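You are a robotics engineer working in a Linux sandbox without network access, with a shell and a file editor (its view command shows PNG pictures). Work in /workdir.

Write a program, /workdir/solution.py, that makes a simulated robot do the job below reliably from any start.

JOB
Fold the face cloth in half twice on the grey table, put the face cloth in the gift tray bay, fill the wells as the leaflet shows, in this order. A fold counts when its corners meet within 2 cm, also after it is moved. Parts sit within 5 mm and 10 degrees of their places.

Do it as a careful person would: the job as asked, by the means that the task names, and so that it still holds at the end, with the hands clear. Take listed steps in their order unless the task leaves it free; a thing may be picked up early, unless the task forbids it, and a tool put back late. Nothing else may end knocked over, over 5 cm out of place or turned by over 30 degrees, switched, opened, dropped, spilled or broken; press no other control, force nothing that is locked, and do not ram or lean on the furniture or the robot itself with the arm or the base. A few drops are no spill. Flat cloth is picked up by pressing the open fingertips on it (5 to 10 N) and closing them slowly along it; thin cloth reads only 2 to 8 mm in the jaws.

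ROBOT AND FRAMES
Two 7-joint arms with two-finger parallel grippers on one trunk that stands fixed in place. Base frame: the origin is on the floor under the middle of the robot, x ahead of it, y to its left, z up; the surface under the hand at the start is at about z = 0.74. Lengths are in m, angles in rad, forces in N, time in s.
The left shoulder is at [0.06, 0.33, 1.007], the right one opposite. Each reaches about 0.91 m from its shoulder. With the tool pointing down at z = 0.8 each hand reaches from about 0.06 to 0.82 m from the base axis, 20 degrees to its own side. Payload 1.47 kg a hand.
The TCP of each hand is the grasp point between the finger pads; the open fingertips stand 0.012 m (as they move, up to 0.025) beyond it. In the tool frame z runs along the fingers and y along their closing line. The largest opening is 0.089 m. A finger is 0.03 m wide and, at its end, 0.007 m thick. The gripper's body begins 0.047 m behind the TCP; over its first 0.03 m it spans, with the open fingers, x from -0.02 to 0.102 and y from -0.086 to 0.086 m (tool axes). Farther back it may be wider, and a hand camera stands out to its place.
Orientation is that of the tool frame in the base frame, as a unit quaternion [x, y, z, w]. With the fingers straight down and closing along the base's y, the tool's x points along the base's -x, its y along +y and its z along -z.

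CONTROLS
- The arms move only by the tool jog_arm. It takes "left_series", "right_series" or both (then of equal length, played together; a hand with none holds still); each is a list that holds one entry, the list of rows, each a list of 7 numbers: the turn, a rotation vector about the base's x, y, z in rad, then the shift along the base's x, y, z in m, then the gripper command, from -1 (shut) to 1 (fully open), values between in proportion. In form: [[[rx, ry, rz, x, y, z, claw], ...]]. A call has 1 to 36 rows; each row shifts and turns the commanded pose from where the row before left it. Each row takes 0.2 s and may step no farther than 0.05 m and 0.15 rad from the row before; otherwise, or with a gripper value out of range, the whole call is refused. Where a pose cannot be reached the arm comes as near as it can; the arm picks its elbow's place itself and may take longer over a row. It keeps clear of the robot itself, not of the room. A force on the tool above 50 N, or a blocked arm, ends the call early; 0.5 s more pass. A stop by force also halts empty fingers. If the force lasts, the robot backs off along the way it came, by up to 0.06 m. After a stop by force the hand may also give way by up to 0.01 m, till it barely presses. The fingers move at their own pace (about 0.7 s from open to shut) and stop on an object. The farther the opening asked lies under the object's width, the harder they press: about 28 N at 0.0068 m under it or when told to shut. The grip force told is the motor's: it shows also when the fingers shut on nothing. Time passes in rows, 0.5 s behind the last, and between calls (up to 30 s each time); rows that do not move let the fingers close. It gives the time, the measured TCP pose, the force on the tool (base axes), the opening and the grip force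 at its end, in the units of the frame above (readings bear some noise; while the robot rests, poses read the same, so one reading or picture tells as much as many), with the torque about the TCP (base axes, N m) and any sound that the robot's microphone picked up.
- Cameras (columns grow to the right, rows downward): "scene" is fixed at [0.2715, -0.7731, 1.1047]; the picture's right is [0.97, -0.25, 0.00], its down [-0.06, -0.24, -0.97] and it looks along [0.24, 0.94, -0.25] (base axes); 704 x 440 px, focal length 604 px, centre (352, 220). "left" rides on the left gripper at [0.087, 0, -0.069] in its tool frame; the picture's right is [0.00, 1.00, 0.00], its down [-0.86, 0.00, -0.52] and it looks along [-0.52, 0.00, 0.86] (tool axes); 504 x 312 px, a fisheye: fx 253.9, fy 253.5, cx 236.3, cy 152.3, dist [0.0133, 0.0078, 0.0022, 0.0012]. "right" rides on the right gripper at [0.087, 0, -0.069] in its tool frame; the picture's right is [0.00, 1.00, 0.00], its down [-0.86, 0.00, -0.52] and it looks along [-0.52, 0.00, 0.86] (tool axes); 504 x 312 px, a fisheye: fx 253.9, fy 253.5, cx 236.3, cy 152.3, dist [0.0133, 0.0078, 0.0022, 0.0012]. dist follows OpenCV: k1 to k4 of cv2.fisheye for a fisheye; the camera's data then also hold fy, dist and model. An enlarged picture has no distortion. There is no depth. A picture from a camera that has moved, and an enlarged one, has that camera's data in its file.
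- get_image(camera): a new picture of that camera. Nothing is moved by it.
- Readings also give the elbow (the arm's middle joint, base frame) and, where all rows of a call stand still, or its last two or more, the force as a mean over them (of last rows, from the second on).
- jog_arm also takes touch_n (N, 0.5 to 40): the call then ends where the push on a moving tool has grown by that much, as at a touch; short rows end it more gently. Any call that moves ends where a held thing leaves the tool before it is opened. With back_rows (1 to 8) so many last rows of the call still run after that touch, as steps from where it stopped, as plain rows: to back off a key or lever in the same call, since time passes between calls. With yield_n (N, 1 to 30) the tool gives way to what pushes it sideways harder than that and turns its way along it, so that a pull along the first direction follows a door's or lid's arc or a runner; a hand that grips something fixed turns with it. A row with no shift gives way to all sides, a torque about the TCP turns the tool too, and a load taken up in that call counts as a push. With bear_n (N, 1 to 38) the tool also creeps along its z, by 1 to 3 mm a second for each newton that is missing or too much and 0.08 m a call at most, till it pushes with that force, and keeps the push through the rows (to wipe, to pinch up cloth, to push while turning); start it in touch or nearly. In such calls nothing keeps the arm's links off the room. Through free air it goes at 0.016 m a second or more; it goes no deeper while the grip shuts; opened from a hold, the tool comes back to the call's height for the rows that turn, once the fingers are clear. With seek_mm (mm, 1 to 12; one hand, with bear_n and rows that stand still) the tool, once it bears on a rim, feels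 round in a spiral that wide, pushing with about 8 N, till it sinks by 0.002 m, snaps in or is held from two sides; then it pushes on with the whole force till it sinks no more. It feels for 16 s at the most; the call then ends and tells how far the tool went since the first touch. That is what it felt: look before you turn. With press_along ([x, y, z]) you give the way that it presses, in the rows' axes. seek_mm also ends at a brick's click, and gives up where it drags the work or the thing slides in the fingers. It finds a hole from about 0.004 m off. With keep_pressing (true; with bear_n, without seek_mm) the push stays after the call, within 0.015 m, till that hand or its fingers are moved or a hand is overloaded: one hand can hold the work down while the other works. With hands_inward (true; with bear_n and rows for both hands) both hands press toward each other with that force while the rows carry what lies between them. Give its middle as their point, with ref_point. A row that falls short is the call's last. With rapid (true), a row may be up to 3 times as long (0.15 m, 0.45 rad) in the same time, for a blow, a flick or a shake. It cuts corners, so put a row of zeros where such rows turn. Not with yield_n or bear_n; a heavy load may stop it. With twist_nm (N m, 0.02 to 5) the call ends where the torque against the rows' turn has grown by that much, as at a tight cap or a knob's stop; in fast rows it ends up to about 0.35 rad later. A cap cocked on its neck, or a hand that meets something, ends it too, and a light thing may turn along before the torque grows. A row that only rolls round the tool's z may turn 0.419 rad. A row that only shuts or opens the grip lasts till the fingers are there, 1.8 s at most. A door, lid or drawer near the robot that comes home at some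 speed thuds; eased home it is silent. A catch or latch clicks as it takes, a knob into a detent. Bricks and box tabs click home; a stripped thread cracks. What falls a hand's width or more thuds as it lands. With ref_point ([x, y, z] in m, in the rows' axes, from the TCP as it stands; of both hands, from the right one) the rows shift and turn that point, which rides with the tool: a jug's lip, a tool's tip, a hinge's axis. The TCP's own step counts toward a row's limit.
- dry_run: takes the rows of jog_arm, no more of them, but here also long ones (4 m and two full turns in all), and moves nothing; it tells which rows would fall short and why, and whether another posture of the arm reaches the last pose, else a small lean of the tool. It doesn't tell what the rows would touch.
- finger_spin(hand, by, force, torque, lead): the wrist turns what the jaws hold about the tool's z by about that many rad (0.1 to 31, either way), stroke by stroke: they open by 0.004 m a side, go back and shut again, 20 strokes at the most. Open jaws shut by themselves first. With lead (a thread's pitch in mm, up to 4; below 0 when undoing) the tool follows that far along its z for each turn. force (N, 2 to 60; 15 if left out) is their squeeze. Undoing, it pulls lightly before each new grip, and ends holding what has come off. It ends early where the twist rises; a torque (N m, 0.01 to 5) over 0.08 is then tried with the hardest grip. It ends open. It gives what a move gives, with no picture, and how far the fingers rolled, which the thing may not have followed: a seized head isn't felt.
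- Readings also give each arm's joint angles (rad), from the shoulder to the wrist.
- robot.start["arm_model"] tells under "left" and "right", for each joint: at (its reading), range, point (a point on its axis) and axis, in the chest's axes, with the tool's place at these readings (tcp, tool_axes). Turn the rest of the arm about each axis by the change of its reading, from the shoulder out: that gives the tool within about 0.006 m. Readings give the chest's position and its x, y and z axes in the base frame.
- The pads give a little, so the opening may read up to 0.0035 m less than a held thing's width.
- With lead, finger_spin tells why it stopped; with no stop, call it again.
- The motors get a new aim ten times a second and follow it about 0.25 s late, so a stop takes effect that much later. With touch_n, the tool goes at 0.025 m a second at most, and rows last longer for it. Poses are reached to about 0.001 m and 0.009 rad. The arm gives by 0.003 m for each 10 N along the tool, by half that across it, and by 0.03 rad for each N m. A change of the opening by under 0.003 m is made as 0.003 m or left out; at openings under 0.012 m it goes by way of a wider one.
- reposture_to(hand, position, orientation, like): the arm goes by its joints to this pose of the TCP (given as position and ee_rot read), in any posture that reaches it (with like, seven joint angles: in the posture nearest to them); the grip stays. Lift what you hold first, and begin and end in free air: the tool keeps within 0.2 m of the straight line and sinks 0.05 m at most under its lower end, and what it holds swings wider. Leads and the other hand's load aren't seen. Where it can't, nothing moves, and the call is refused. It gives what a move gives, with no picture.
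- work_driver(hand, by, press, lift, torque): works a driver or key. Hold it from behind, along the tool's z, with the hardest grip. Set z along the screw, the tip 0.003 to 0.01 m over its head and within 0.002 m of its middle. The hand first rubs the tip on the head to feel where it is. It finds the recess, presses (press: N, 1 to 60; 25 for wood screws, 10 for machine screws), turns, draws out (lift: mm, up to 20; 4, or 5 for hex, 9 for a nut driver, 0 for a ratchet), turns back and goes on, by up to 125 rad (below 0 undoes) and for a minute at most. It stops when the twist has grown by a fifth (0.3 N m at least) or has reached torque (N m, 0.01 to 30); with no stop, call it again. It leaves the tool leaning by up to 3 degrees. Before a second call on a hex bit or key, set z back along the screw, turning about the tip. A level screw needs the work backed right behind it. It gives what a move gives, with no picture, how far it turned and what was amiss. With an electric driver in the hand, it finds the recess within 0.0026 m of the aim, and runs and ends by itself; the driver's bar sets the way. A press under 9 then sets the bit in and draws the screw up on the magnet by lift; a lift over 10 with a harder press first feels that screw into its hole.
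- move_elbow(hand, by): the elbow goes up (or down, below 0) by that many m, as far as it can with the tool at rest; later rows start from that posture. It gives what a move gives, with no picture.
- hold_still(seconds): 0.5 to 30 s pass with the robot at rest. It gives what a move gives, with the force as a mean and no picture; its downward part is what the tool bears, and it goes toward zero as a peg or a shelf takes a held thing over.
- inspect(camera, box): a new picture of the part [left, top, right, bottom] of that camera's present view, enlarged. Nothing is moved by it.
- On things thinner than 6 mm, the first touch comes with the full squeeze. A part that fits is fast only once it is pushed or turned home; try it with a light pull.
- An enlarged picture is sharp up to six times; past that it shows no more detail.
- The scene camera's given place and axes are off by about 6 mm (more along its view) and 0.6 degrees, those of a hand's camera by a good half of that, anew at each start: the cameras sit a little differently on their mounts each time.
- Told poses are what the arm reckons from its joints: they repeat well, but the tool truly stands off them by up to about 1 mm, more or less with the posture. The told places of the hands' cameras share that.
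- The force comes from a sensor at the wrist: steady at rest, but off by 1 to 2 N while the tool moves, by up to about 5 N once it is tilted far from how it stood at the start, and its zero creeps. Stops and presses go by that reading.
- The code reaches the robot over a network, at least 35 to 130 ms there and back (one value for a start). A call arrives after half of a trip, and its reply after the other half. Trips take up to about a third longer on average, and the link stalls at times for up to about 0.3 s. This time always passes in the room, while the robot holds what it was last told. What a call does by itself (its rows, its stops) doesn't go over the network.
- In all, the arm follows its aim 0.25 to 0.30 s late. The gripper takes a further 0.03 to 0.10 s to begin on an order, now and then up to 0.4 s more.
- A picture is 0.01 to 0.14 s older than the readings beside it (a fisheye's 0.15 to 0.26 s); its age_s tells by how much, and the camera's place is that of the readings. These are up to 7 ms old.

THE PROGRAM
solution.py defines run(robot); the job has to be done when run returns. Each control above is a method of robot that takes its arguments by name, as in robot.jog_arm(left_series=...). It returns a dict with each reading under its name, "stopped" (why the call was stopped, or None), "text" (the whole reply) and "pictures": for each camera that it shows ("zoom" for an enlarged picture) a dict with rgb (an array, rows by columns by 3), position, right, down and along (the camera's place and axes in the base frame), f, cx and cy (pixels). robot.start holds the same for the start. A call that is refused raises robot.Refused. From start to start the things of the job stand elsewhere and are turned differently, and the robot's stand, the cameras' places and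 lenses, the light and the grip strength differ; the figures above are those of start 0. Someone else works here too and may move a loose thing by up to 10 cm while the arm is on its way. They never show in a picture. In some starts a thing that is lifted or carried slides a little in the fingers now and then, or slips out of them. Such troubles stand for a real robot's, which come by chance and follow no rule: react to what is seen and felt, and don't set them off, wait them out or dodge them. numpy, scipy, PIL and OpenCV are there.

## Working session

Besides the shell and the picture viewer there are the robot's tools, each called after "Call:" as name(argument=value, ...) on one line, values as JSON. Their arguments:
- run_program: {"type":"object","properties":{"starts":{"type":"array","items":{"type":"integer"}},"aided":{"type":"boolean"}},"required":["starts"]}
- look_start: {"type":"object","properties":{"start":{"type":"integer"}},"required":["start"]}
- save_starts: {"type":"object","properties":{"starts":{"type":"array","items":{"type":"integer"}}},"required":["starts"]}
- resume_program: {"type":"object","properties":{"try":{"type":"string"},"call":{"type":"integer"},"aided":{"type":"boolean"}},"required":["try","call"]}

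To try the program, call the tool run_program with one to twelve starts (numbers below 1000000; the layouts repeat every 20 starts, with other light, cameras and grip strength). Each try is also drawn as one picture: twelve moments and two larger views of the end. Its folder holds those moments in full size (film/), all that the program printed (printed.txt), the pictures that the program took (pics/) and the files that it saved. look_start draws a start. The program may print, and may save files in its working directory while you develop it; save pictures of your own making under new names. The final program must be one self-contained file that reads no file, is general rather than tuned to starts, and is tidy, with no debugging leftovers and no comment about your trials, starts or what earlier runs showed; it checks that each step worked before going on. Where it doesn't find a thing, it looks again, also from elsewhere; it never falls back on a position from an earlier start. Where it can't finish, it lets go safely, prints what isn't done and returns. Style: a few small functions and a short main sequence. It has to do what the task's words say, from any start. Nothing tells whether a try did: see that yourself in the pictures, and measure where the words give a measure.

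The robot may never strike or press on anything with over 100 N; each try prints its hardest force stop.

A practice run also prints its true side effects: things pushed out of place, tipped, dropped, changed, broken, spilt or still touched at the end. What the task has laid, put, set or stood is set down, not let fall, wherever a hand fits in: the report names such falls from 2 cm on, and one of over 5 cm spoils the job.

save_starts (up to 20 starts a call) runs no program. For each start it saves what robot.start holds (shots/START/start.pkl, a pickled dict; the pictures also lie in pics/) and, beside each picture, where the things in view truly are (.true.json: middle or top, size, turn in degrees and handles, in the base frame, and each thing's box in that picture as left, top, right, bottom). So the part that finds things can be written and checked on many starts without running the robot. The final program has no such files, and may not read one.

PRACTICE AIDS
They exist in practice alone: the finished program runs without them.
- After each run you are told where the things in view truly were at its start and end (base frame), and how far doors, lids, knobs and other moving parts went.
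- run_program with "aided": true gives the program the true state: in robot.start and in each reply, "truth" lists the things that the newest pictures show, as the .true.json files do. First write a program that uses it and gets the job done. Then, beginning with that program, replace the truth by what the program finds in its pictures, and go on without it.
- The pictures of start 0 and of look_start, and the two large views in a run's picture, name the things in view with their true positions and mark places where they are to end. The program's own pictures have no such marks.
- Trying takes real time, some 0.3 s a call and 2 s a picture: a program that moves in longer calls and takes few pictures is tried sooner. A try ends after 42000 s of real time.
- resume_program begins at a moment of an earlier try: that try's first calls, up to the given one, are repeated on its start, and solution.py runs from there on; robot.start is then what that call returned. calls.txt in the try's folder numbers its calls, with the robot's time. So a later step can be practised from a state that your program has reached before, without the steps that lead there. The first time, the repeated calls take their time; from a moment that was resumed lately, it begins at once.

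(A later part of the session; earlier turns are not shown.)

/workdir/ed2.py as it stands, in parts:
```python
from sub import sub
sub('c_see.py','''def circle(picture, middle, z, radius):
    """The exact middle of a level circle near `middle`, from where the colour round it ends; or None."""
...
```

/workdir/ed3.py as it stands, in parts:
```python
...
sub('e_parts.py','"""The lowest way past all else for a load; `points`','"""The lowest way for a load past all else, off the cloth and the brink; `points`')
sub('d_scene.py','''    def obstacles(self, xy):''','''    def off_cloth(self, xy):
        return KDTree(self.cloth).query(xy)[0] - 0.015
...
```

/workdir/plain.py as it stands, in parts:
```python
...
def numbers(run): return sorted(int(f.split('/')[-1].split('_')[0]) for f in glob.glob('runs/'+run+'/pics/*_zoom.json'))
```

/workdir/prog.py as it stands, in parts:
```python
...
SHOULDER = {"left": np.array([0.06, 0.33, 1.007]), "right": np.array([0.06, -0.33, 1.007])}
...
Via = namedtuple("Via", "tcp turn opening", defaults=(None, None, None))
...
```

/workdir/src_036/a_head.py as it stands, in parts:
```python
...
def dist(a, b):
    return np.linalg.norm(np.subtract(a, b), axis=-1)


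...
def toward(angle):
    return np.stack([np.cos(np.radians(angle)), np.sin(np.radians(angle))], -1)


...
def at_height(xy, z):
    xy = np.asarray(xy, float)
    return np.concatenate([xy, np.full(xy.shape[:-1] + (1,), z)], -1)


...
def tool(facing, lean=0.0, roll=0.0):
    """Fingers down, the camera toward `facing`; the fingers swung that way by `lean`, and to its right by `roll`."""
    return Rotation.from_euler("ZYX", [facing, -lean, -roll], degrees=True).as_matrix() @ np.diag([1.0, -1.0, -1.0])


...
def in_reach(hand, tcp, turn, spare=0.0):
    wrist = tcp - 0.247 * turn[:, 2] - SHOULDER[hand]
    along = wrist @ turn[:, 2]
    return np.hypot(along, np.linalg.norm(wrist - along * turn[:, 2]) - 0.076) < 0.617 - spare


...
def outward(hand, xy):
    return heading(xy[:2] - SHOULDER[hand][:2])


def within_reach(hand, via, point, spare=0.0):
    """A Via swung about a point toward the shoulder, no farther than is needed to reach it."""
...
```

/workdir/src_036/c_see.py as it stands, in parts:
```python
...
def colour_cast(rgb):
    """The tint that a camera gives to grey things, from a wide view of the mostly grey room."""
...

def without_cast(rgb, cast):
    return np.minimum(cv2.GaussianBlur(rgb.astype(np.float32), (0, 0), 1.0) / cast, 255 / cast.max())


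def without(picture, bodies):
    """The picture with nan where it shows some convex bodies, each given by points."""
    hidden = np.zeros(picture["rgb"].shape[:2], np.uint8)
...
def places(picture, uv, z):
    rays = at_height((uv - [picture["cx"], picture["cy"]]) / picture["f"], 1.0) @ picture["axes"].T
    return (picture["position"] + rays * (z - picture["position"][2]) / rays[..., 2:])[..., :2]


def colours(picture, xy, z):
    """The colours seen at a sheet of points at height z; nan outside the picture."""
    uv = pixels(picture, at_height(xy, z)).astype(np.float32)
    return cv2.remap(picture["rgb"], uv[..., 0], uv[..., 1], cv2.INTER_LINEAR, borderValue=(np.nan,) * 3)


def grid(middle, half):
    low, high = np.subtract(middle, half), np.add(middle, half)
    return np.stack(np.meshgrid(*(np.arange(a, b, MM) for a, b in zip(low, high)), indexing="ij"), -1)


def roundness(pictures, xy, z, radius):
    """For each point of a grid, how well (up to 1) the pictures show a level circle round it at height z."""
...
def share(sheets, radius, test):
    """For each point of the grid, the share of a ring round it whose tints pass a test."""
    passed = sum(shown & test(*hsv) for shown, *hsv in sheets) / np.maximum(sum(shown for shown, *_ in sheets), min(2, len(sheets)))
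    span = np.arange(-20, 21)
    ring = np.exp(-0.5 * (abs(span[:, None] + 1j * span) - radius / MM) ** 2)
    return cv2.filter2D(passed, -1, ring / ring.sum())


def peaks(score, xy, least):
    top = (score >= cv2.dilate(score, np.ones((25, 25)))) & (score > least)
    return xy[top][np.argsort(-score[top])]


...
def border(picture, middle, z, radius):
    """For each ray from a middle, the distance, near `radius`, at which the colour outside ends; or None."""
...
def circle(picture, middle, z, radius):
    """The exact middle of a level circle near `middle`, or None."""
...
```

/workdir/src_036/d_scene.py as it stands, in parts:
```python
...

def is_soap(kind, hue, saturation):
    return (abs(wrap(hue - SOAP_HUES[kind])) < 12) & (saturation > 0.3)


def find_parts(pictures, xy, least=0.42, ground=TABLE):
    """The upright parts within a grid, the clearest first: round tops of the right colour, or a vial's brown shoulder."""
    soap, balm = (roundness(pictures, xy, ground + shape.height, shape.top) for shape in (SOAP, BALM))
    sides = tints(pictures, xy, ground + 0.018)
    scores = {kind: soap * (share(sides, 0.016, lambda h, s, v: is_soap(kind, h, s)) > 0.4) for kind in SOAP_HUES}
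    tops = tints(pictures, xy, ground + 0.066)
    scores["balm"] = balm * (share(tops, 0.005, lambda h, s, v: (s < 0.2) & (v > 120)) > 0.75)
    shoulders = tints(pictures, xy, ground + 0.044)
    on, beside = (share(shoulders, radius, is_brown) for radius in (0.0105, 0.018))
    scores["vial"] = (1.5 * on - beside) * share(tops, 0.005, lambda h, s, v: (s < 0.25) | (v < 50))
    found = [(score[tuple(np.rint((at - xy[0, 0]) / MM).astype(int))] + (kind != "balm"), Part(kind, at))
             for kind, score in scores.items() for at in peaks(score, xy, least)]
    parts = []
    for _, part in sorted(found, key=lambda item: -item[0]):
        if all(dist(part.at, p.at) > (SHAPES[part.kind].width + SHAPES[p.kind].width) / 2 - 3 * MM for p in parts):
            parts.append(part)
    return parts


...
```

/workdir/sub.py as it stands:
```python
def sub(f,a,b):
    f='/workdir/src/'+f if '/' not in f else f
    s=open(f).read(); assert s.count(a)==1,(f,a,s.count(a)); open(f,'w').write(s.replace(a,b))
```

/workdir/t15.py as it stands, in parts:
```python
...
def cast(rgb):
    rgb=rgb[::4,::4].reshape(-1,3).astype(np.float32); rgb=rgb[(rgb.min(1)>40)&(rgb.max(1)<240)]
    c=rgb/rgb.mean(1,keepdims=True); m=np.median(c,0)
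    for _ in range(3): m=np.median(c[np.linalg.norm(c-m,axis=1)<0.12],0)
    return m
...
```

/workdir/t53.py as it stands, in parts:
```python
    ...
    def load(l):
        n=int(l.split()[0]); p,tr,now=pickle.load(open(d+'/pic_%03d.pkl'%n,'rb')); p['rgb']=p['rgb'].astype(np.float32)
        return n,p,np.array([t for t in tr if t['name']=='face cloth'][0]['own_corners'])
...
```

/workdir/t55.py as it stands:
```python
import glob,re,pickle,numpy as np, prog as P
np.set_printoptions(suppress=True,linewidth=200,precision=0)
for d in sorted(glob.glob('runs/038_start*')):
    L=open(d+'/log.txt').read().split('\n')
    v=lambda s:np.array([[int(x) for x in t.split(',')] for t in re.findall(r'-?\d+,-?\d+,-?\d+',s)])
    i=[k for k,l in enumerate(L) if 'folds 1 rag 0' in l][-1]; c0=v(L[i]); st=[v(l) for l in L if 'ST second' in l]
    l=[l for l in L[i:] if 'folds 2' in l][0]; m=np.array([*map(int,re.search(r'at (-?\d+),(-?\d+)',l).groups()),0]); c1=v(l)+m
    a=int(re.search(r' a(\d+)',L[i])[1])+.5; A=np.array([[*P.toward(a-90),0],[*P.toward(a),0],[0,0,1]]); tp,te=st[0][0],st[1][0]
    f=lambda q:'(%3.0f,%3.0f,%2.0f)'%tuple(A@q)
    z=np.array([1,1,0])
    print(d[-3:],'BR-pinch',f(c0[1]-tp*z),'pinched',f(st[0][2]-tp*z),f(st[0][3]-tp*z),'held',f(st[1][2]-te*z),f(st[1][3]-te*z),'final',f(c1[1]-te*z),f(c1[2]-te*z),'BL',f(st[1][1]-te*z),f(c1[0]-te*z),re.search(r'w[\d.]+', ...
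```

```bash
cd /workdir; sed -n '/^def watch_parts/,$p' dev.py | tail -n +13; python t55.py; python t43.py 038
```

```text
    spy.miss=None
    P.insert=g

def zoom(P,spy,p,half=0.13):
    import cv2
    c=spy.start['pictures']['scene']; c=dict(c,axes=P.camera_axes(c),position=np.array(c['position']))
    p=np.array([p[0],p[1],(p[2]+.74)/2]); uv=P.pixels(c,p); h=c['f']*half/np.linalg.norm(p-c['position'])
    H,W=c['rgb'].shape[:2]; box=np.clip([uv[0]-h,uv[1]-.75*h,uv[0]+h,uv[1]+.75*h],0,[W,H,W,H])
    try: im=spy.inspect(camera='scene',box=[int(v) for v in box])['pictures']['zoom']['rgb']
    except Exception: im=spy.get_image(camera='scene')['pictures']['scene']['rgb']
    cv2.imwrite('sc_%03d.jpg'%spy.n,im[:,:,::-1])

def kind_of(n): return 'vial' if 'vial' in n else 'balm' if 'balm' in n else n.split()[0] if 'guest' in n else None
def nearest(spy,kind,xy):
    c=[t for t in spy.truth or [] if kind_of(t['name'])==kind]
    return min(c,key=lambda t:np.linalg.norm(np.array(t['centre'][:2])-xy[:2])) if c else None
def sstr(P,spy,s):
    if s is None: return 'None'
    t=nearest(spy,s.kind,s.middle)
    out='%s at %s tilt %d head %d'%(s.kind,np.rint((s.middle-[0,0,.74])*1000).astype(int),np.degrees(np.arccos(np.clip(s.axis[2],-1,1))),P.heading(s.axis))
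    return out+(' | true tilt %d yaw %d err %s'%(t['tilt'],t['yaw'],np.rint((s.middle-t['centre'])*1000).astype(int)) if t else ' | no truth')
def watch_strays(P,spy):
    def wrap(n,show):
        f=getattr(P,n)
        @functools.wraps(f)
        def g(*a,**k):
            n0=spy.n; r=f(*a,**k); log('%d-%d t=%.0f %s'%(n0,spy.n,spy.t,n),show(r,*a)); return r
        setattr(P,n,g)
    def fit(r,sc,kind,near):
        pickle.dump((kind,near,sc.standing()),open('fit_%03d.pkl'%spy.n,'wb')); return '%.2f '%r[1]+sstr(P,spy,r[0])
    wrap('sight_stray',fit)
    wrap('settled',lambda r,*a:sstr(P,spy,r))
    wrap('move_aside',lambda r,sc,s,c,*pl:'%s %s'%(fmt(r),'TURN' if pl else 'free'))
    wrap('grip',lambda r,arms,*a:'%s w%.1f %s'%(fmt(r),arms.width('right')*1000,P.facing_and_lean(arms.pose('right')[1]).round()))
    wrap('tip_over',lambda r,sc,s,f:'facing %d'%f)
    wrap('set_down',lambda r,sc,k,*a:'%s %s %s'%(k,r,fmt(sc.parts[-1].at) if r else ''))
    wrap('tidy_up',lambda r,sc:'filled %d missing %s'%(len(sc.filled),sc.missing()))
    wrap('fill',lambda r,sc,w:'%s %s'%(w.kind,r))
    fo=P.follow
    def follow(scene,shape,foot,way):
        t0=spy.t; r=fo(scene,shape,foot,way); arms=scene.arms; b=P.foot_place(arms,foot)
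        if not r:
            log('LOST',spy.n,'h%d'%(shape.height*1000),'after %.1f of %d rows'%(spy.t-t0,len(way)),'at',np.rint((b-[*spy.O,.74])*1000).astype(int),'w%.1f'%(arms.width('right')*1000),str(arms.now['stopped'])[:70])
            spy.hold_still(seconds=1); spy.get_image(camera='right')
        elif spy.held: spy.get_image(camera='right')
        c=[t for t in spy.truth or [] if kind_of(t['name']) and abs(t['size'][2]-shape.height)<.001]
        if c and (spy.held or not r):
            t=min(c,key=lambda t:np.linalg.norm(np.array(t['centre'])-b-[0,0,shape.height/2])); e=(np.array(t['centre'])-[0,0,shape.height/2]-b)*1000
            if not r or abs(e).max()>2.5 or t['tilt']>2: log('   part',kind_of(t['name']),np.rint(e).astype(int),'tilt',t['tilt'])
        return r
    P.follow=follow; spy.held=False
    P.print=lambda *a:log('PRINT',spy.n,*a)
    init=P.Scene.__init__
    def start(self,arms): spy.scene=self; init(self,arms)
    P.Scene.__init__=start
    f=P.Scene.note_wells
    def note_wells(self):
        b=set(self.filled); f(self); a=set(self.filled); spy.scene=self
        if a!=b: log('%d note_wells lost %s gained %s'%(spy.n,[w.kind for w in b-a],[w.kind for w in a-b]))
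    P.Scene.note_wells=note_wells
    r=P.Arms.reposture
    def rp(self,hand,via): log('REPOSTURE',spy.n,hand); r(self,hand,via)
    P.Arms.reposture=rp
def report(P,spy):
    spy.cap=1e9; spy.scene.note_tray()
    tr=[t for t in spy.truth or [] if t['name']=='gift tray']
    if not tr: return log('no tray in view')
    a=tr[0]['yaw']-90; a=(a+90)%180-90; tray=np.r_[np.array(tr[0]['centre'][:2])-.0715*P.toward(a+90),a]; out=[]
    for w in P.WELLS:
        xy=P.on_tray(tray,w.at); t=nearest(spy,w.kind,xy)
        out.append('%s %s'%(w.kind[:3],'?' if t is None else '%d/%d/%d'%(P.dist(t['centre'][:2],xy)*1000,t['foot_top_z'][0]*1000-744,t['tilt'])+('/y%d'%((t['yaw']-a+15)%30-15) if w.shape is P.SOAP else '')))
    log('END t=%.0f'%spy.t,' '.join(out))
def induce(P,spy,s,soaps=2,tall=3):
    """practice only: let some parts fall on their way"""
    rng=np.random.default_rng(s); todo=set([*rng.choice(6,soaps,False),*6+rng.choice(5,tall,False)]); fill,follow=P.fill,P.follow; on=[False]
    @functools.wraps(fill)
    def f(scene,well):
        i=P.WELLS.index(well); on[0]=i in todo; todo.discard(i)
        try: return fill(scene,well)
        finally: on[0]=False
    def g(scene,shape,foot,way):
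        if not on[0]: return follow(scene,shape,foot,way)
        on[0]=False; k=int(rng.integers(2,len(way)+1)); gap=shape.width+.014
        if k>=len(way)-1: way=way+[way[-1]._replace(tcp=way[-1].tcp+P.at_height(rng.normal(0,.005,2),0)),P.Via(),P.Via(opening=gap),P.Via()]
        else: way=way[:k]+[way[k]._replace(opening=gap),way[k+1]]
        scene.arms.move({'right':way},step=.03); scene.lost=P.foot_place(scene.arms,foot)[:2]; log('DROP',spy.n,k,fmt(P.foot_place(scene.arms,foot))); return False
    P.fill,P.follow=f,g
def resumed(P,spy):
    """Arms for a resumed try"""
    st=dict(spy.hold_still(seconds=.5)); st['pictures']={h:spy.get_image(camera=h)['pictures'][h] for h in('left','right','scene')}; spy.start=st
    return P.Arms(spy)
212 BR-pinch ( 59,-30, 3) pinched ( 47,-33, 3) ( 58,-27, 6) held ( 53,-29,27) ( 63,-19,34) final ( 65, 44,24) ( 67, 52,19) BL ( 66, 43, 4) ( 66, 42, 4) w10.9
216 BR-pinch ( 55,-29, 3) pinched ( 45,-35, 3) ( 57,-29,12) held ( 50,-31,28) ( 66,-16,37) final ( 64, 48,24) ( 70, 55,20) BL ( 66, 40, 3) ( 68, 41, 3) w10.3
220 BR-pinch ( 59,-31, 3) pinched ( 45,-36, 3) ( 58,-30, 8) held ( 53,-29,27) ( 64,-18,36) final ( 66, 51,23) ( 69, 57,18) BL ( 67, 40, 5) ( 68, 41, 5) w9.9
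223 BR-pinch ( 61,-28, 3) pinched ( 50,-34, 3) ( 54,-30, 9) held ( 54,-31,29) ( 59,-23,36) final ( 65, 46,25) ( 66, 57,21) BL ( 64, 46, 3) ( 64, 49, 3) w10.5
224 BR-pinch ( 60,-30, 3) pinched ( 47,-33, 3) ( 58,-28, 7) held ( 54,-27,27) ( 63,-17,35) final ( 63, 48,23) ( 67, 56,19) BL ( 65, 40, 4) ( 65, 39, 4) w10.5
225 BR-pinch ( 57,-32, 3) pinched ( 44,-37, 3) ( 56,-31, 7) held ( 51,-29,27) ( 65,-17,36) final ( 62, 47,23) ( 68, 54,19) BL ( 63, 38, 4) ( 65, 39, 3) w10.8
228 BR-pinch ( 61,-26, 3) pinched ( 49,-31, 3) ( 56,-27, 7) held ( 56,-25,27) ( 61,-18,35) final ( 64, 51,22) ( 65, 60,17) BL ( 65, 44, 4) ( 65, 44, 4) w10.0
229 BR-pinch ( 57,-28, 3) pinched ( 45,-34, 3) ( 58,-32, 3) held ( 50,-28,27) ( 67,-14,31) final ( 56, 52,21) ( 63, 59,17) BL ( 64, 38, 3) ( 64, 38, 3) w10.1
230 BR-pinch ( 57,-32, 3) pinched ( 54,-23, 3) ( 56,-28,21) held ( 55,-21,31) ( 58,-15,52) final ( 62, 50,21) ( 68, 59,14) BL ( 68, 39, 3) ( 68, 38, 3) w8.5
231 BR-pinch ( 59,-30, 3) pinched ( 45,-37, 3) ( 58,-30,11) held ( 50,-33,27) ( 65,-18,39) final ( 65, 46,24) ( 70, 53,20) BL ( 67, 40, 3) ( 68, 41, 3) w9.9
232 BR-pinch ( 60,-30, 3) pinched ( 46,-37, 3) ( 59,-29, 9) held ( 53,-32,27) ( 66,-19,36) final ( 68, 50,23) ( 72, 57,18) BL ( 70, 39, 4) ( 71, 40, 4) w10.8
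233 BR-pinch ( 56,-28, 3) pinched ( 46,-30, 3) ( 61,-29,10) held ( 52,-25,27) ( 67,-18,38) final ( 58, 48,22) ( 70, 54,18) BL ( 63, 38, 3) ( 63, 38, 3) w10.3
038 212  L284 W137 a 94 BL ( 68,134) BR ( 61,-143) Lf ( -8,  5) R (  5, 13) w [10.9] | BLmv ( -0,-15) top ( -1,  2) 3rd (  2, 10) 2nd ( -7,  6) | end (  0, -2) (  1, 10) ( -5,  8) 12
038 216  L286 W140 a 94 BL ( 67,133) BR ( 57,-144) Lf ( -5,  4) R ( 10, 12) w [10.8] | BLmv (  3,-14) top ( -4,  7) 3rd (  1, 14) 2nd ( -4,  6) | end ( -2,  1) ( -1, 13) ( -2,  7) 13
038 220  L286 W139 a 93 BL ( 68,134) BR ( 61,-143) Lf ( -6,  6) R (  8, 13) w [10.6] | BLmv (  2,-14) top ( -1, 10) 3rd (  1, 16) 2nd ( -4,  7) | end ( -2,  5) ( -2, 16) ( -6, 10) 16
038 223  L280 W140 a 92 BL ( 67,135) BR ( 63,-140) Lf ( -6, -1) R (  0,  5) w [10.9] | BLmv ( -0, -9) top (  1, -3) 3rd (  1,  8) 2nd ( -5,  1) | end (  0, -9) ( -3,  6) ( -7,  5) 16
038 224  L288 W140 a 94 BL ( 67,134) BR ( 61,-145) Lf ( -4,  4) R (  8, 12) w [10.7] | BLmv ( -0,-16) top ( -1,  9) 3rd (  2, 17) 2nd ( -2,  5) | end (  0,  8) (  1, 18) ( -1,  8) 18
038 225  L289 W141 a 93 BL ( 66,134) BR ( 58,-144) Lf ( -3,  4) R (  9, 13) w [10.8] | BLmv (  1,-15) top ( -3,  8) 3rd (  4, 15) 2nd ( -1,  5) | end ( -1,  6) (  3, 17) (  1,  9) 17
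038 228  L279 W136 a 93 BL ( 68,137) BR ( 63,-139) Lf ( -8,  3) R (  3,  8) w [10.5] | BLmv ( -1,-15) top ( -1,  7) 3rd ( -0, 16) 2nd ( -6,  3) | end (  1,  0) (  0, 12) ( -3,  6) 12
038 229  L285 W139 a 97 BL ( 68,132) BR ( 59,-142) Lf ( -4,  3) R (  9,  9) w [10.1] | BLmv ( -2,-15) top ( -7, 14) 3rd ( -1, 21) 2nd ( -2,  3) | end ( -9, 16) ( -4, 25) ( -2,  9) 25
038 230  L287 W142 a 93 BL ( 68,132) BR ( 58,-146) Lf ( -5,  4) R (  8, 11) w [8.5] | BLmv (  2,-14) top ( -6, 12) 3rd ( -1, 21) 2nd ( -3,  4) | end ( -6, 12) ( -4, 23) ( -4,  9) 23
038 231  L288 W140 a 94 BL ( 68,135) BR ( 61,-143) Lf ( -8,  4) R (  7, 14) w [10.3] | BLmv (  2,-15) top ( -4,  5) 3rd (  2, 12) 2nd ( -7,  5) | end ( -1,  0) ( -1, 12) ( -7,  8) 12
038 232  L288 W140 a 94 BL ( 71,134) BR ( 62,-144) Lf (-10,  4) R (  8, 12) w [10.8] | BLmv (  1,-15) top ( -3, 10) 3rd (  0, 17) 2nd ( -7,  6) | end ( -3, 10) ( -1, 19) ( -3, 10) 19
038 233  L287 W140 a 96 BL ( 66,132) BR ( 58,-141) Lf ( -0,  5) R ( 11, 10) w [10.8] | BLmv ( -1,-14) top ( -5, 10) 3rd (  7, 16) 2nd (  1,  5) | end ( -3,  9) (  4, 20) (  1,  9) 20
```

```bash
cd /workdir; cat > t60.py <<'E'
import json,cv2,numpy as np,glob,sys,prog as P, plain
np.set_printoptions(suppress=True,linewidth=200,precision=2)
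def old(rgb,cast): return np.minimum(cv2.GaussianBlur(rgb.astype(np.float32), (0, 0), 1.0) / cast, 255 / cast.max())
def new(rgb,cast):
    rgb=cv2.GaussianBlur(rgb.astype(np.float32), (0, 0), 1.0)
    blown=np.clip((rgb-240)/12,0,1); rgb=rgb/cast
    return rgb+blown*(rgb.max(2,keepdims=True)-rgb)
for d in sorted(glob.glob('runs/03[156]_start*')):
    run=d[5:]; cast=P.colour_cast(cv2.imread(d+'/pics/000_right.png')[...,::-1]); out=[]
    for n in plain.numbers(run):
        j=json.load(open(d+'/pics/%03d_zoom.json'%n))
        if abs(j['position'][2]-1.004)>.0015: continue
        r=[]
        for f in (old,new):
            P.without_cast=f; p=plain.pic(run,n); h,w=p['rgb'].shape[:2]
            at=P.places(p,np.array([w/2,h/2]),.804); xy=P.grid(at,.045)
            seen=[q.at for q in P.find_parts([p],xy,.3) if q.kind=='balm' and P.dist(q.at,at)<.02]
            c=P.circle(p,seen[0],.804,.009) if seen else None
            sc=P.roundness([p],xy,.804,.009)[25:65,25:65].max()
            r.append((seen[0] if seen else None,c,sc))
        out.append('%d:%s%s %.2f/%.2f'%(n,*['-' if s is None else 'n' if c is None else 'C' for s,c,_ in r],r[0][2],r[1][2])+(' d%.1f'%(1000*P.dist(r[0][1],r[1][1])) if r[0][1] is not None and r[1][1] is not None else ''))
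        tb=np.median(p['rgb'].reshape(-1,3),0)
    print(run[-3:],cast,tb.round(),' | '.join(out[:6]))
E
python t60.py
```

```text
200 [1.07 1.02 0.92] [181. 177. 174.] 45:CC 0.63/0.68 d0.0 | 281:CC 0.57/0.63 d0.1 | 296:CC 0.61/0.67 d0.1 | 311:CC 0.58/0.64 d0.5
201 [1.08 1.01 0.91] [160. 162. 164.] 266:CC 0.61/0.67 d0.0 | 281:CC 0.63/0.65 d0.0 | 296:CC 0.61/0.68 d0.0
202 [1. 1. 1.] [202. 203. 205.] 269:CC 0.61/0.61 d0.0 | 284:CC 0.60/0.60 d0.0 | 299:CC 0.61/0.61 d0.0
203 [1.   1.01 0.98] [163. 164. 166.] 45:CC 0.67/0.69 d0.0 | 347:CC 0.67/0.69 d0.0 | 362:CC 0.67/0.69 d0.0 | 377:CC 0.66/0.68 d0.0
204 [1.02 1.01 0.97] [239. 240. 241.] 283:CC 0.56/0.59 d0.0 | 298:CC 0.56/0.59 d0.1 | 313:CC 0.47/0.49 d0.4 | 341:CC 0.47/0.52 d14.7
205 [1.02 1.02 0.97] [198. 200. 205.] 418:CC 0.60/0.61 d0.0 | 433:CC 0.57/0.59 d0.0 | 447:CC 0.61/0.64 d0.0
206 [1.02 1.01 0.97] [174. 174. 176.] 49:CC 0.59/0.61 d0.0 | 294:CC 0.63/0.65 d0.1 | 309:CC 0.59/0.62 d0.0 | 324:CC 0.59/0.61 d0.0
207 [1.03 1.03 0.94] [186. 187. 189.] 263:CC 0.66/0.68 d0.0 | 278:CC 0.66/0.70 d0.0 | 293:CC 0.62/0.66 d0.1
208 [1.06 1.   0.94] [183. 184. 185.] 384:CC 0.63/0.69 d0.0 | 399:CC 0.62/0.70 d0.1
209 [1.01 1.   0.99] [186. 183. 185.] 57:CC 0.58/0.60 d0.3 | 336:CC 0.63/0.63 d0.0 | 351:CC 0.61/0.62 d0.0 | 365:CC 0.55/0.57 d0.0
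210 [1.07 1.02 0.91] [134. 135. 136.] 57:CC 0.61/0.61 d0.0 | 281:CC 0.63/0.63 d0.0 | 299:CC 0.66/0.66 d0.0 | 314:CC 0.64/0.64 d0.0
214 [1.06 1.02 0.92] [148. 149. 150.] 147:CC 0.62/0.65 d0.0 | 238:CC 0.63/0.64 d0.0 | 270:CC 0.62/0.64 d0.0 | 504:CC 0.64/0.66 d0.0 | 518:CC 0.65/0.66 d0.0
211 [1.09 1.01 0.89] [144. 145. 147.] 307:CC 0.66/0.69 d0.0 | 326:CC 0.62/0.69 d0.0 | 345:CC 0.65/0.69 d0.0
212 [1.05 1.01 0.94] [162. 163. 165.] 49:CC 0.70/0.70 d0.0 | 346:CC 0.69/0.69 d0.0 | 364:CC 0.68/0.68 d0.0 | 399:CC 0.70/0.70 d0.0 | 418:CC 0.66/0.70 d0.0
213 [1.05 1.01 0.94] [172. 173. 174.] 303:CC 0.64/0.67 d0.0 | 322:CC 0.59/0.62 d0.0 | 341:CC 0.61/0.64 d0.0
215 [1.06 1.   0.94] [131. 132. 133.] 296:CC 0.66/0.67 d0.0 | 315:CC 0.65/0.66 d0.0 | 334:CC 0.66/0.66 d0.0
216 [1.04 1.01 0.96] [185. 186. 187.] 301:CC 0.61/0.62 d0.0 | 320:CC 0.60/0.63 d0.0 | 339:CC 0.57/0.58 d0.0 | 373:CC 0.61/0.66 d0.0
217 [1.13 1.   0.87] [160. 161. 163.] 118:CC 0.60/0.67 d0.0 | 421:CC 0.60/0.68 d0.0 | 440:CC 0.66/0.70 d0.0 | 459:CC 0.63/0.69 d0.0
218 [1.02 1.01 0.97] [170. 170. 172.] 44:CC 0.59/0.61 d0.0 | 374:CC 0.62/0.64 d0.0 | 393:CC 0.64/0.66 d0.0 | 412:CC 0.63/0.66 d0.0
219 [1.07 1.01 0.92] [171. 172. 174.] 49:nn 0.59/0.65 | 356:CC 0.65/0.66 d0.0 | 379:CC 0.62/0.67 d0.0 | 398:CC 0.59/0.65 d0.1
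220 [1. 1. 1.] [189. 190. 190.] 44:CC 0.58/0.58 d0.0 | 350:CC 0.60/0.60 d0.0 | 369:CC 0.63/0.63 d0.0 | 388:CC 0.64/0.65 d0.0
221 [1.04 1.01 0.96] [167. 168. 170.] 340:CC 0.65/0.65 d0.0 | 359:CC 0.63/0.65 d0.0 | 378:CC 0.62/0.66 d0.0
222 [1.09 1.01 0.9 ] [171. 172. 173.] 309:CC 0.61/0.66 d0.0 | 328:CC 0.62/0.67 d0.0 | 347:CC 0.61/0.66 d0.0
223 [1.1  1.02 0.89] [173. 173. 175.] 45:CC 0.61/0.69 d0.0 | 317:CC 0.61/0.69 d0.0 | 336:CC 0.63/0.70 d0.0 | 355:CC 0.64/0.70 d0.0
224 [0.99 1.02 0.99] [188. 189. 189.] 307:CC 0.62/0.62 d0.0 | 326:CC 0.61/0.62 d0.0 | 345:CC 0.57/0.57 d0.0
225 [1.1  1.01 0.89] [134. 135. 137.] 302:CC 0.65/0.70 d0.0 | 322:CC 0.66/0.69 d0.0 | 341:CC 0.66/0.69 d0.0
226 [1.11 1.   0.9 ] [234. 231. 225.] 45:nC 0.42/0.56 | 131:-- 0.13/0.14 | 138:-- 0.11/0.11 | 478:-- 0.13/0.21 | 854:-- 0.02/0.02 | 1145:-- 0.02/0.03
227 [1. 1. 1.] [160. 160. 161.] 361:CC 0.68/0.68 d0.0 | 380:CC 0.70/0.70 d0.0 | 399:CC 0.68/0.69 d0.0
228 [1.07 1.01 0.92] [181. 183. 186.] 313:CC 0.65/0.70 d0.0 | 332:CC 0.69/0.74 d0.0 | 351:CC 0.61/0.67 d0.0
229 [1.06 1.01 0.93] [154. 152. 154.] 57:CC 0.62/0.63 d0.1 | 352:CC 0.62/0.65 d0.0 | 371:CC 0.61/0.62 d0.0 | 390:CC 0.61/0.64 d0.0
230 [1.05 1.   0.95] [146. 147. 148.] 61:CC 0.67/0.67 d0.0 | 318:CC 0.65/0.69 d0.0 | 337:CC 0.68/0.69 d0.0 | 356:CC 0.67/0.68 d0.0
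231 [1.08 1.   0.91] [163. 164. 166.] 303:CC 0.67/0.69 d0.0 | 323:CC 0.61/0.68 d0.0 | 342:CC 0.63/0.69 d0.0
232 [1.09 1.   0.91] [168. 169. 171.] 44:CC 0.58/0.67 d0.0 | 342:CC 0.59/0.66 d0.1 | 361:CC 0.56/0.64 d0.0 | 380:CC 0.65/0.66 d0.0
233 [1.05 1.02 0.93] [178. 178. 180.] 338:CC 0.65/0.69 d0.0 | 357:CC 0.62/0.66 d0.0 | 376:CC 0.61/0.65 d0.0
234 [1.08 1.   0.92] [200. 201. 203.] 146:CC 0.60/0.66 d0.0 | 237:CC 0.59/0.65 d0.2 | 501:CC 0.59/0.65 d0.0 | 520:CC 0.58/0.64 d0.0 | 538:nC 0.46/0.60 | 570:CC 0.55/0.63 d0.1
254 [1.07 1.01 0.92] [173. 173. 175.] 464:CC 0.61/0.64 d0.0 | 607:CC 0.60/0.62 d0.0 | 626:CC 0.64/0.65 d0.0 | 644:CC 0.63/0.68 d0.0
```

```bash
cd /workdir; python - <<'E'
import cv2,numpy as np
L=[('031_start204',341),('031_start204',313),('035_start219',49),('036_start226',45),('036_start234',538),('036_start226',131)]
t=[cv2.resize(cv2.imread('runs/%s/pics/%03d_zoom.png'%l),(400,400)) for l in L]
cv2.imwrite('v/a.png',np.vstack([np.hstack(t[:3]),np.hstack(t[3:])]))
E
```

```text
(no output)
```

View /workdir/v/a.png

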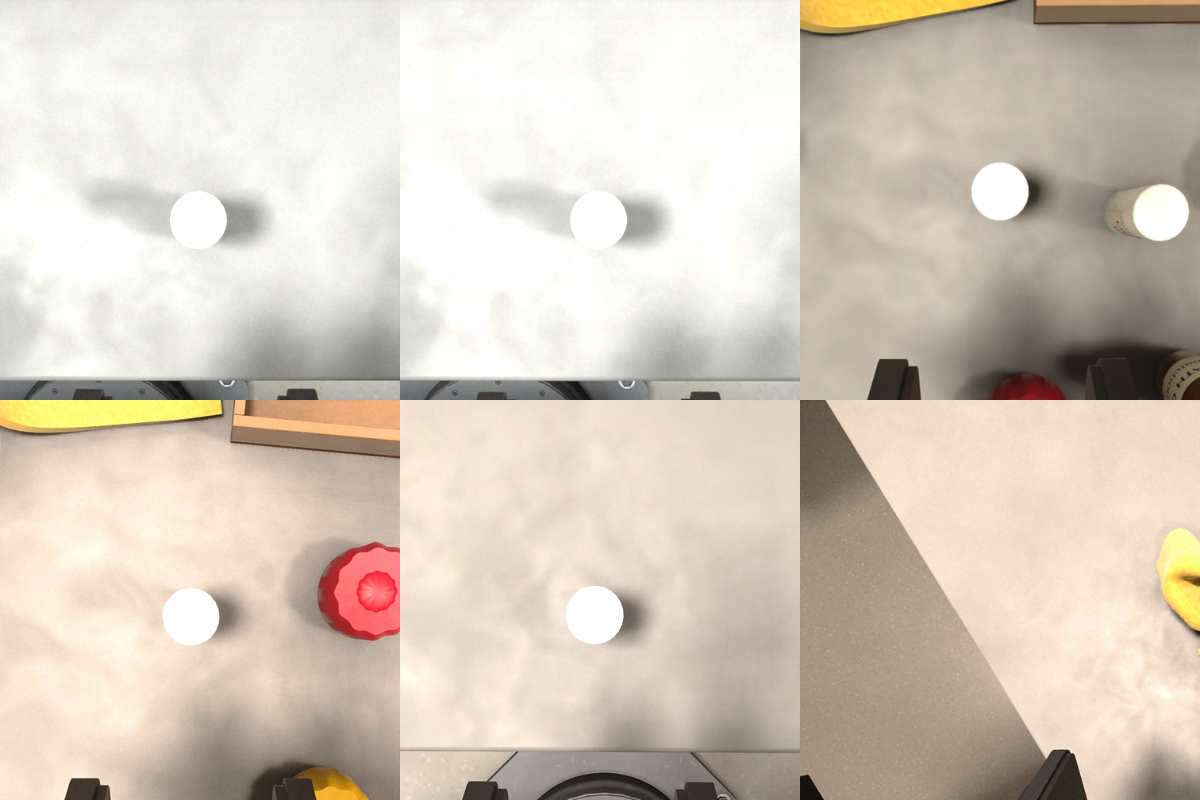

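```bash
cd /workdir; python - <<'E'
from sub import sub
sub('c_see.py','''def without_cast(rgb, cast):
    return np.minimum(cv2.GaussianBlur(rgb.astype(np.float32), (0, 0), 1.0) / cast, 255 / cast.max())
''','''def without_cast(rgb, cast):
    """The picture's colours without the camera's tint. A channel that is blown out counts as the brightest."""
    rgb = cv2.GaussianBlur(rgb.astype(np.float32), (0, 0), 1.0)
    blown, rgb = np.clip((rgb - 240) / 12, 0, 1), rgb / cast
    return rgb + blown * (rgb.max(2, keepdims=True) - rgb)
''')
E
sh build.sh; cat > t61.py <<'E'
import cv2,numpy as np,prog as P, plain
np.set_printoptions(suppress=True,linewidth=200,precision=1)
T=[]
for run,n in [('031_start204',341),('031_start204',313),('035_start219',49),('036_start226',45)]:
    p=plain.pic(run,n); h,w=p['rgb'].shape[:2]; at=P.places(p,np.array([w/2,h/2]),.804); xy=P.grid(at,.045)
    sc=P.roundness([p],xy,.804,.009)
    print(run,n,[((q-at)*1000,round(float(sc[tuple(np.rint((q-xy[0,0])/.001).astype(int))]),2)) for q in P.peaks(sc,xy,.2)],[(q.kind,(q.at-at)*1000, None if (c:=P.circle(p,q.at,.804,.009)) is None else (c-at)*1000) for q in P.find_parts([p],xy,.3)])
    a=np.nan_to_num(P.colours(p,xy,.804)).clip(0,255).astype(np.uint8)[...,::-1]
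    T.append(cv2.resize(np.vstack([a,cv2.applyColorMap((sc.clip(0,.7)*360).astype(np.uint8),2)]),None,fx=4,fy=4,interpolation=0))
cv2.imwrite('v/a.png',np.hstack(T))
E
python t61.py
```

```text
031_start204 341 [(array([-6.,  1.]), 0.52), (array([ -6., -13.]), 0.47)] [('balm', array([-6.,  1.]), array([-6.2,  0.6]))]
031_start204 313 [(array([ -7., -13.]), 0.49)] [('balm', array([ -7., -13.]), array([ -6.9, -14. ]))]
035_start219 49 [(array([3., 0.]), 0.65)] [('balm', array([3., 0.]), None)]
036_start226 45 [(array([-5.,  3.]), 0.56), (array([  7., -45.]), 0.21)] [('balm', array([-5.,  3.]), array([-5.4,  2.5]))]Traceback (most recent call last):
  File "/workdir/t61.py", line 10, in <module>
    cv2.imwrite('v/a.png',np.hstack(T))
                          ~~~~~~~~~^^^
    return _nx.concatenate(arrs, 1, dtype=dtype, casting=casting)
           ~~~~~~~~~~~~~~~^^^^^^^^^^^^^^^^^^^^^^^^^^^^^^^^^^^^^^^
ValueError: all the input array dimensions except for the concatenation axis must match exactly, but along dimension 0, the array at index 0 has size 720 and the array at index 3 has size 728
```

View /workdir/v/a.png

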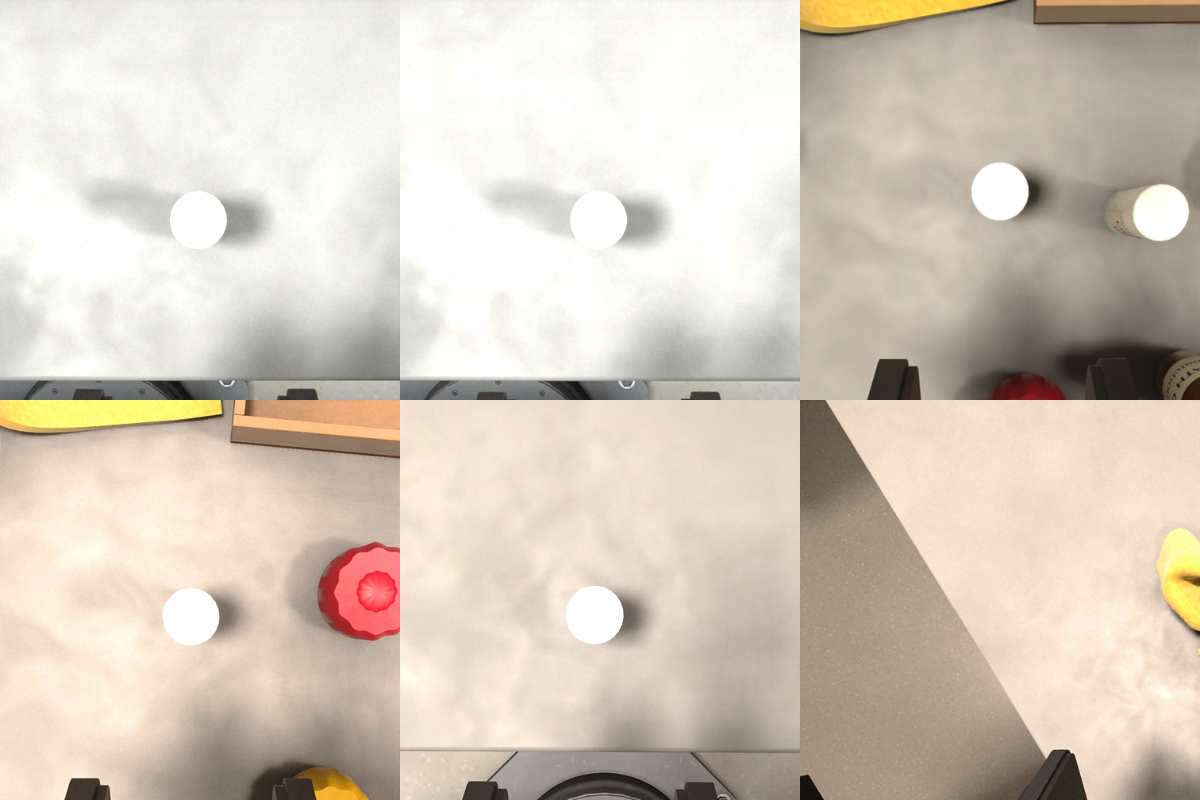

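```bash
cd /workdir; sed -i 's/,None,fx=4,fy=4,interpolation=0/,(360,720),interpolation=0/' t61.py; cat >> t61.py <<'E'
p=plain.pic('035_start219',49); h,w=p['rgb'].shape[:2]; at=P.places(p,np.array([w/2,h/2]),.804)+[.003,0]
print(P.border(p,at,.804,.009)*1000); print(p['position'],at)
E
python t61.py | tail -4
```

```text
036_start226 45 [(array([-5.,  3.]), 0.56), (array([  7., -45.]), 0.21)] [('balm', array([-5.,  3.]), array([-5.4,  2.5]))]
[ 8.6  8.6  8.6  8.6  8.6  8.6  8.6  8.6  8.6  8.8  8.8  8.8  9.   9.   9.   9.   9.   9.   9.   9.   9.   9.   9.2  9.2  9.2  9.2  9.2  9.2  9.2  9.2  9.2  9.2  9.2  9.   9.   9.  10.4 10.6 10.8
 10.8 11.  11.6 11.8 11.8 12.  12.  12.  11.6 11.2 10.8 10.6 10.   8.6  8.6  8.6  8.4  8.6  8.6  8.6  8.6]
[0.5 0.2 1. ] [0.5 0.2]
```

View /workdir/v/a.png

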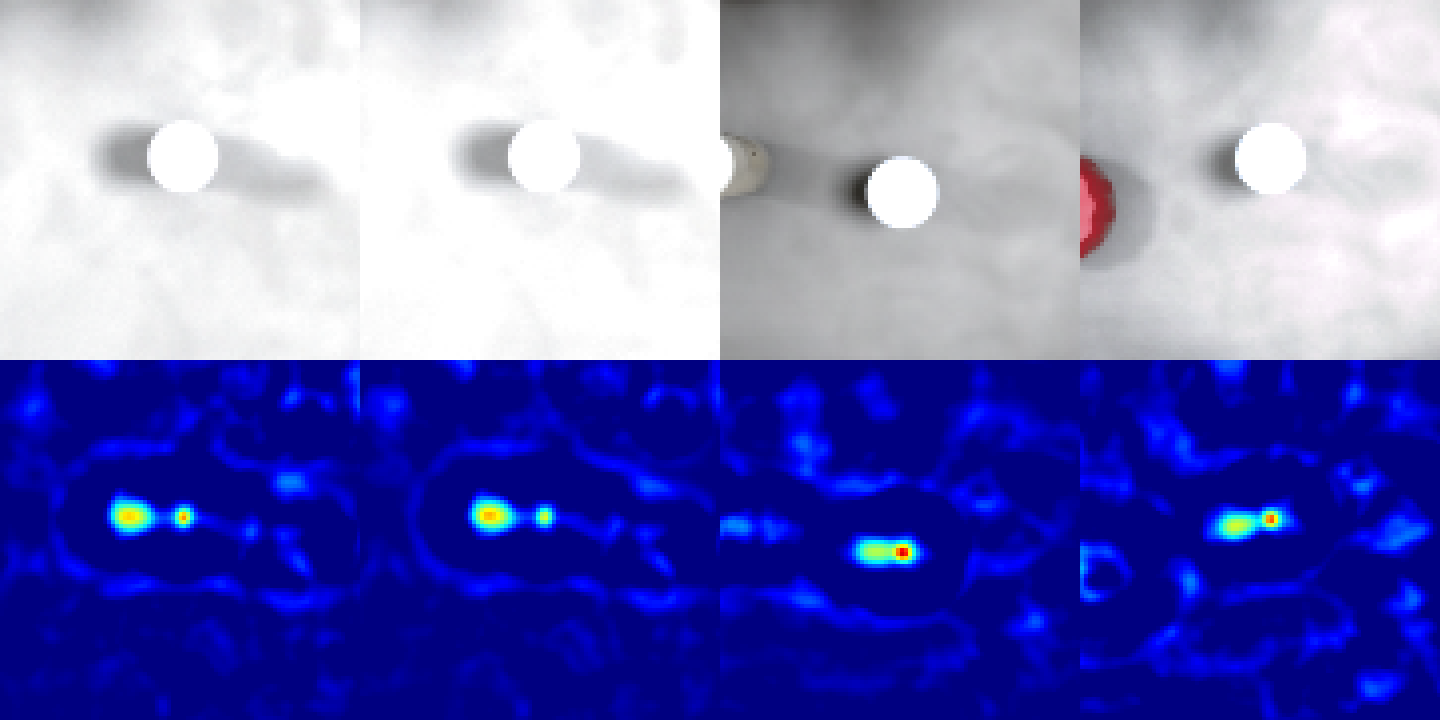

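```bash
cd /workdir; python - <<'E'
from sub import sub
sub('d_scene.py','''def is_soap(kind''','''def is_white(hue, saturation, brightness):
    """A balm's white. It is never darker than the table, as the round end of its shadow is."""
    return (saturation < 0.2) & (brightness > max(120, 0.95 * np.ma.median(np.ma.masked_equal(brightness, 0))))


def is_soap(kind''')
sub('d_scene.py','share(tops, 0.005, lambda h, s, v: (s < 0.2) & (v > 120))','share(tops, 0.005, is_white)')
E
sh build.sh; python t61.py | head -4; cat > t62.py <<'E'
import numpy as np, prog as P, pickle, glob, json
np.set_printoptions(suppress=True,linewidth=200,precision=2)
lens=np.array([.087,0,-.069])
def pose(point,facing,distance,lean,slant,aside):
    turn,camera=P.tool(facing,lean),point-distance*P.tool(facing,slant,aside)[:,2]
    v=P.within_reach('right',P.Via(camera-turn@lens,turn),point,.012)
    return 'z%.2f tilt%2.0f%s'%(v.tcp[2]-.74,np.degrees(np.arccos(-v.turn[2,2])),' ' if P.in_reach('right',v.tcp,v.turn,.01) else '!')
for a in (20,45,60):
  for r in (.65,.7,.75,.8,.85,.9,.95):
    xy=P.SHOULDER['right'][:2]+r*P.toward(a); f=P.outward('right',xy) if xy[0]>.5 else 75
    print(a,r,xy,*[pose(P.at_height(xy,P.FOAM),f,.28,s+17,s,d) for s,d in ((-10,-24),(24,0),(-10,24))],'| close',*[pose(P.at_height(xy,.804),g,.2,22,0,0) for g in (a,a-45,a+45)],'| settled',pose(P.at_height(xy,.76),20,.17,22,0,0))
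E
python t62.py
```

```text
031_start204 341 [(array([-6.,  1.]), 0.52), (array([ -6., -13.]), 0.47)] [('balm', array([-6.,  1.]), array([-6.2,  0.6]))]
031_start204 313 [(array([ -7., -13.]), 0.49)] [('balm', array([-6.,  1.]), None)]
035_start219 49 [(array([3., 0.]), 0.65)] [('balm', array([3., 0.]), None)]
036_start226 45 [(array([-5.,  3.]), 0.56), (array([  7., -45.]), 0.21)] [('balm', array([-5.,  3.]), array([-5.4,  2.5]))]
20 0.65 [ 0.67 -0.11] z0.19 tilt 7  z0.16 tilt41  z0.19 tilt 7  | close z0.17 tilt22  z0.17 tilt22  z0.17 tilt22  | settled z0.09 tilt22 
20 0.7 [ 0.72 -0.09] z0.19 tilt 7  z0.16 tilt41  z0.19 tilt 7  | close z0.17 tilt22  z0.17 tilt22  z0.17 tilt22  | settled z0.09 tilt22 
20 0.75 [ 0.76 -0.07] z0.18 tilt13  z0.16 tilt41  z0.18 tilt13  | close z0.17 tilt22  z0.17 tilt22  z0.17 tilt22  | settled z0.09 tilt22 
20 0.8 [ 0.81 -0.06] z0.18 tilt19  z0.16 tilt41  z0.18 tilt19  | close z0.17 tilt22  z0.16 tilt27  z0.16 tilt27  | settled z0.09 tilt22 
20 0.85 [ 0.86 -0.04] z0.17 tilt27  z0.16 tilt41  z0.17 tilt27  | close z0.16 tilt30  z0.15 tilt35  z0.15 tilt35  | settled z0.09 tilt28 
20 0.9 [ 0.91 -0.02] z0.15 tilt35  z0.16 tilt41  z0.15 tilt35  | close z0.15 tilt40  z0.14 tilt46  z0.14 tilt46  | settled z0.07 tilt44 
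20 0.95 [ 0.95 -0.01] z0.13 tilt45  z0.16 tilt41  z0.13 tilt45  | close z0.12 tilt56  z0.10 tilt65! z0.10 tilt65! | settled z0.03 tilt70!
45 0.65 [0.52 0.13] z0.19 tilt 7  z0.16 tilt41  z0.19 tilt 7  | close z0.17 tilt22  z0.17 tilt22  z0.17 tilt22  | settled z0.09 tilt22 
45 0.7 [0.55 0.16] z0.19 tilt 7  z0.16 tilt41  z0.19 tilt 7  | close z0.17 tilt22  z0.17 tilt22  z0.17 tilt22  | settled z0.09 tilt22 
45 0.75 [0.59 0.2 ] z0.18 tilt13  z0.16 tilt41  z0.18 tilt13  | close z0.17 tilt22  z0.17 tilt22  z0.17 tilt22  | settled z0.09 tilt22 
45 0.8 [0.63 0.24] z0.18 tilt19  z0.16 tilt41  z0.18 tilt19  | close z0.17 tilt22  z0.16 tilt27  z0.16 tilt27  | settled z0.09 tilt22 
45 0.85 [0.66 0.27] z0.17 tilt27  z0.16 tilt41  z0.17 tilt27  | close z0.16 tilt30  z0.15 tilt35  z0.15 tilt35  | settled z0.08 tilt31 
45 0.9 [0.7  0.31] z0.15 tilt35  z0.16 tilt41  z0.15 tilt35  | close z0.15 tilt40  z0.14 tilt46  z0.14 tilt46  | settled z0.06 tilt47 
45 0.95 [0.73 0.34] z0.13 tilt45  z0.16 tilt41  z0.13 tilt45  | close z0.12 tilt56  z0.10 tilt65! z0.10 tilt65! | settled z0.03 tilt68!
60 0.65 [0.39 0.23] z0.19 tilt 7  z0.16 tilt41  z0.19 tilt 7  | close z0.17 tilt22  z0.17 tilt22  z0.17 tilt22  | settled z0.09 tilt22 
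60 0.7 [0.41 0.28] z0.19 tilt11  z0.16 tilt41  z0.19 tilt 7  | close z0.17 tilt22  z0.17 tilt22  z0.17 tilt22  | settled z0.09 tilt22 
60 0.75 [0.44 0.32] z0.19 tilt17  z0.16 tilt41  z0.19 tilt 9  | close z0.17 tilt22  z0.17 tilt22  z0.17 tilt22  | settled z0.09 tilt22 
60 0.8 [0.46 0.36] z0.18 tilt25  z0.16 tilt41  z0.18 tilt15  | close z0.17 tilt22  z0.16 tilt27  z0.16 tilt27  | settled z0.09 tilt25 
60 0.85 [0.49 0.41] z0.17 tilt31  z0.16 tilt41  z0.17 tilt23  | close z0.16 tilt30  z0.15 tilt35  z0.15 tilt35  | settled z0.08 tilt36 
60 0.9 [0.51 0.45] z0.15 tilt35  z0.16 tilt41  z0.15 tilt35  | close z0.15 tilt40  z0.14 tilt46  z0.14 tilt46  | settled z0.06 tilt51 
60 0.95 [0.54 0.49] z0.13 tilt45  z0.16 tilt41  z0.13 tilt45  | close z0.12 tilt56  z0.10 tilt65! z0.10 tilt65! | settled z0.04 tilt66!
```

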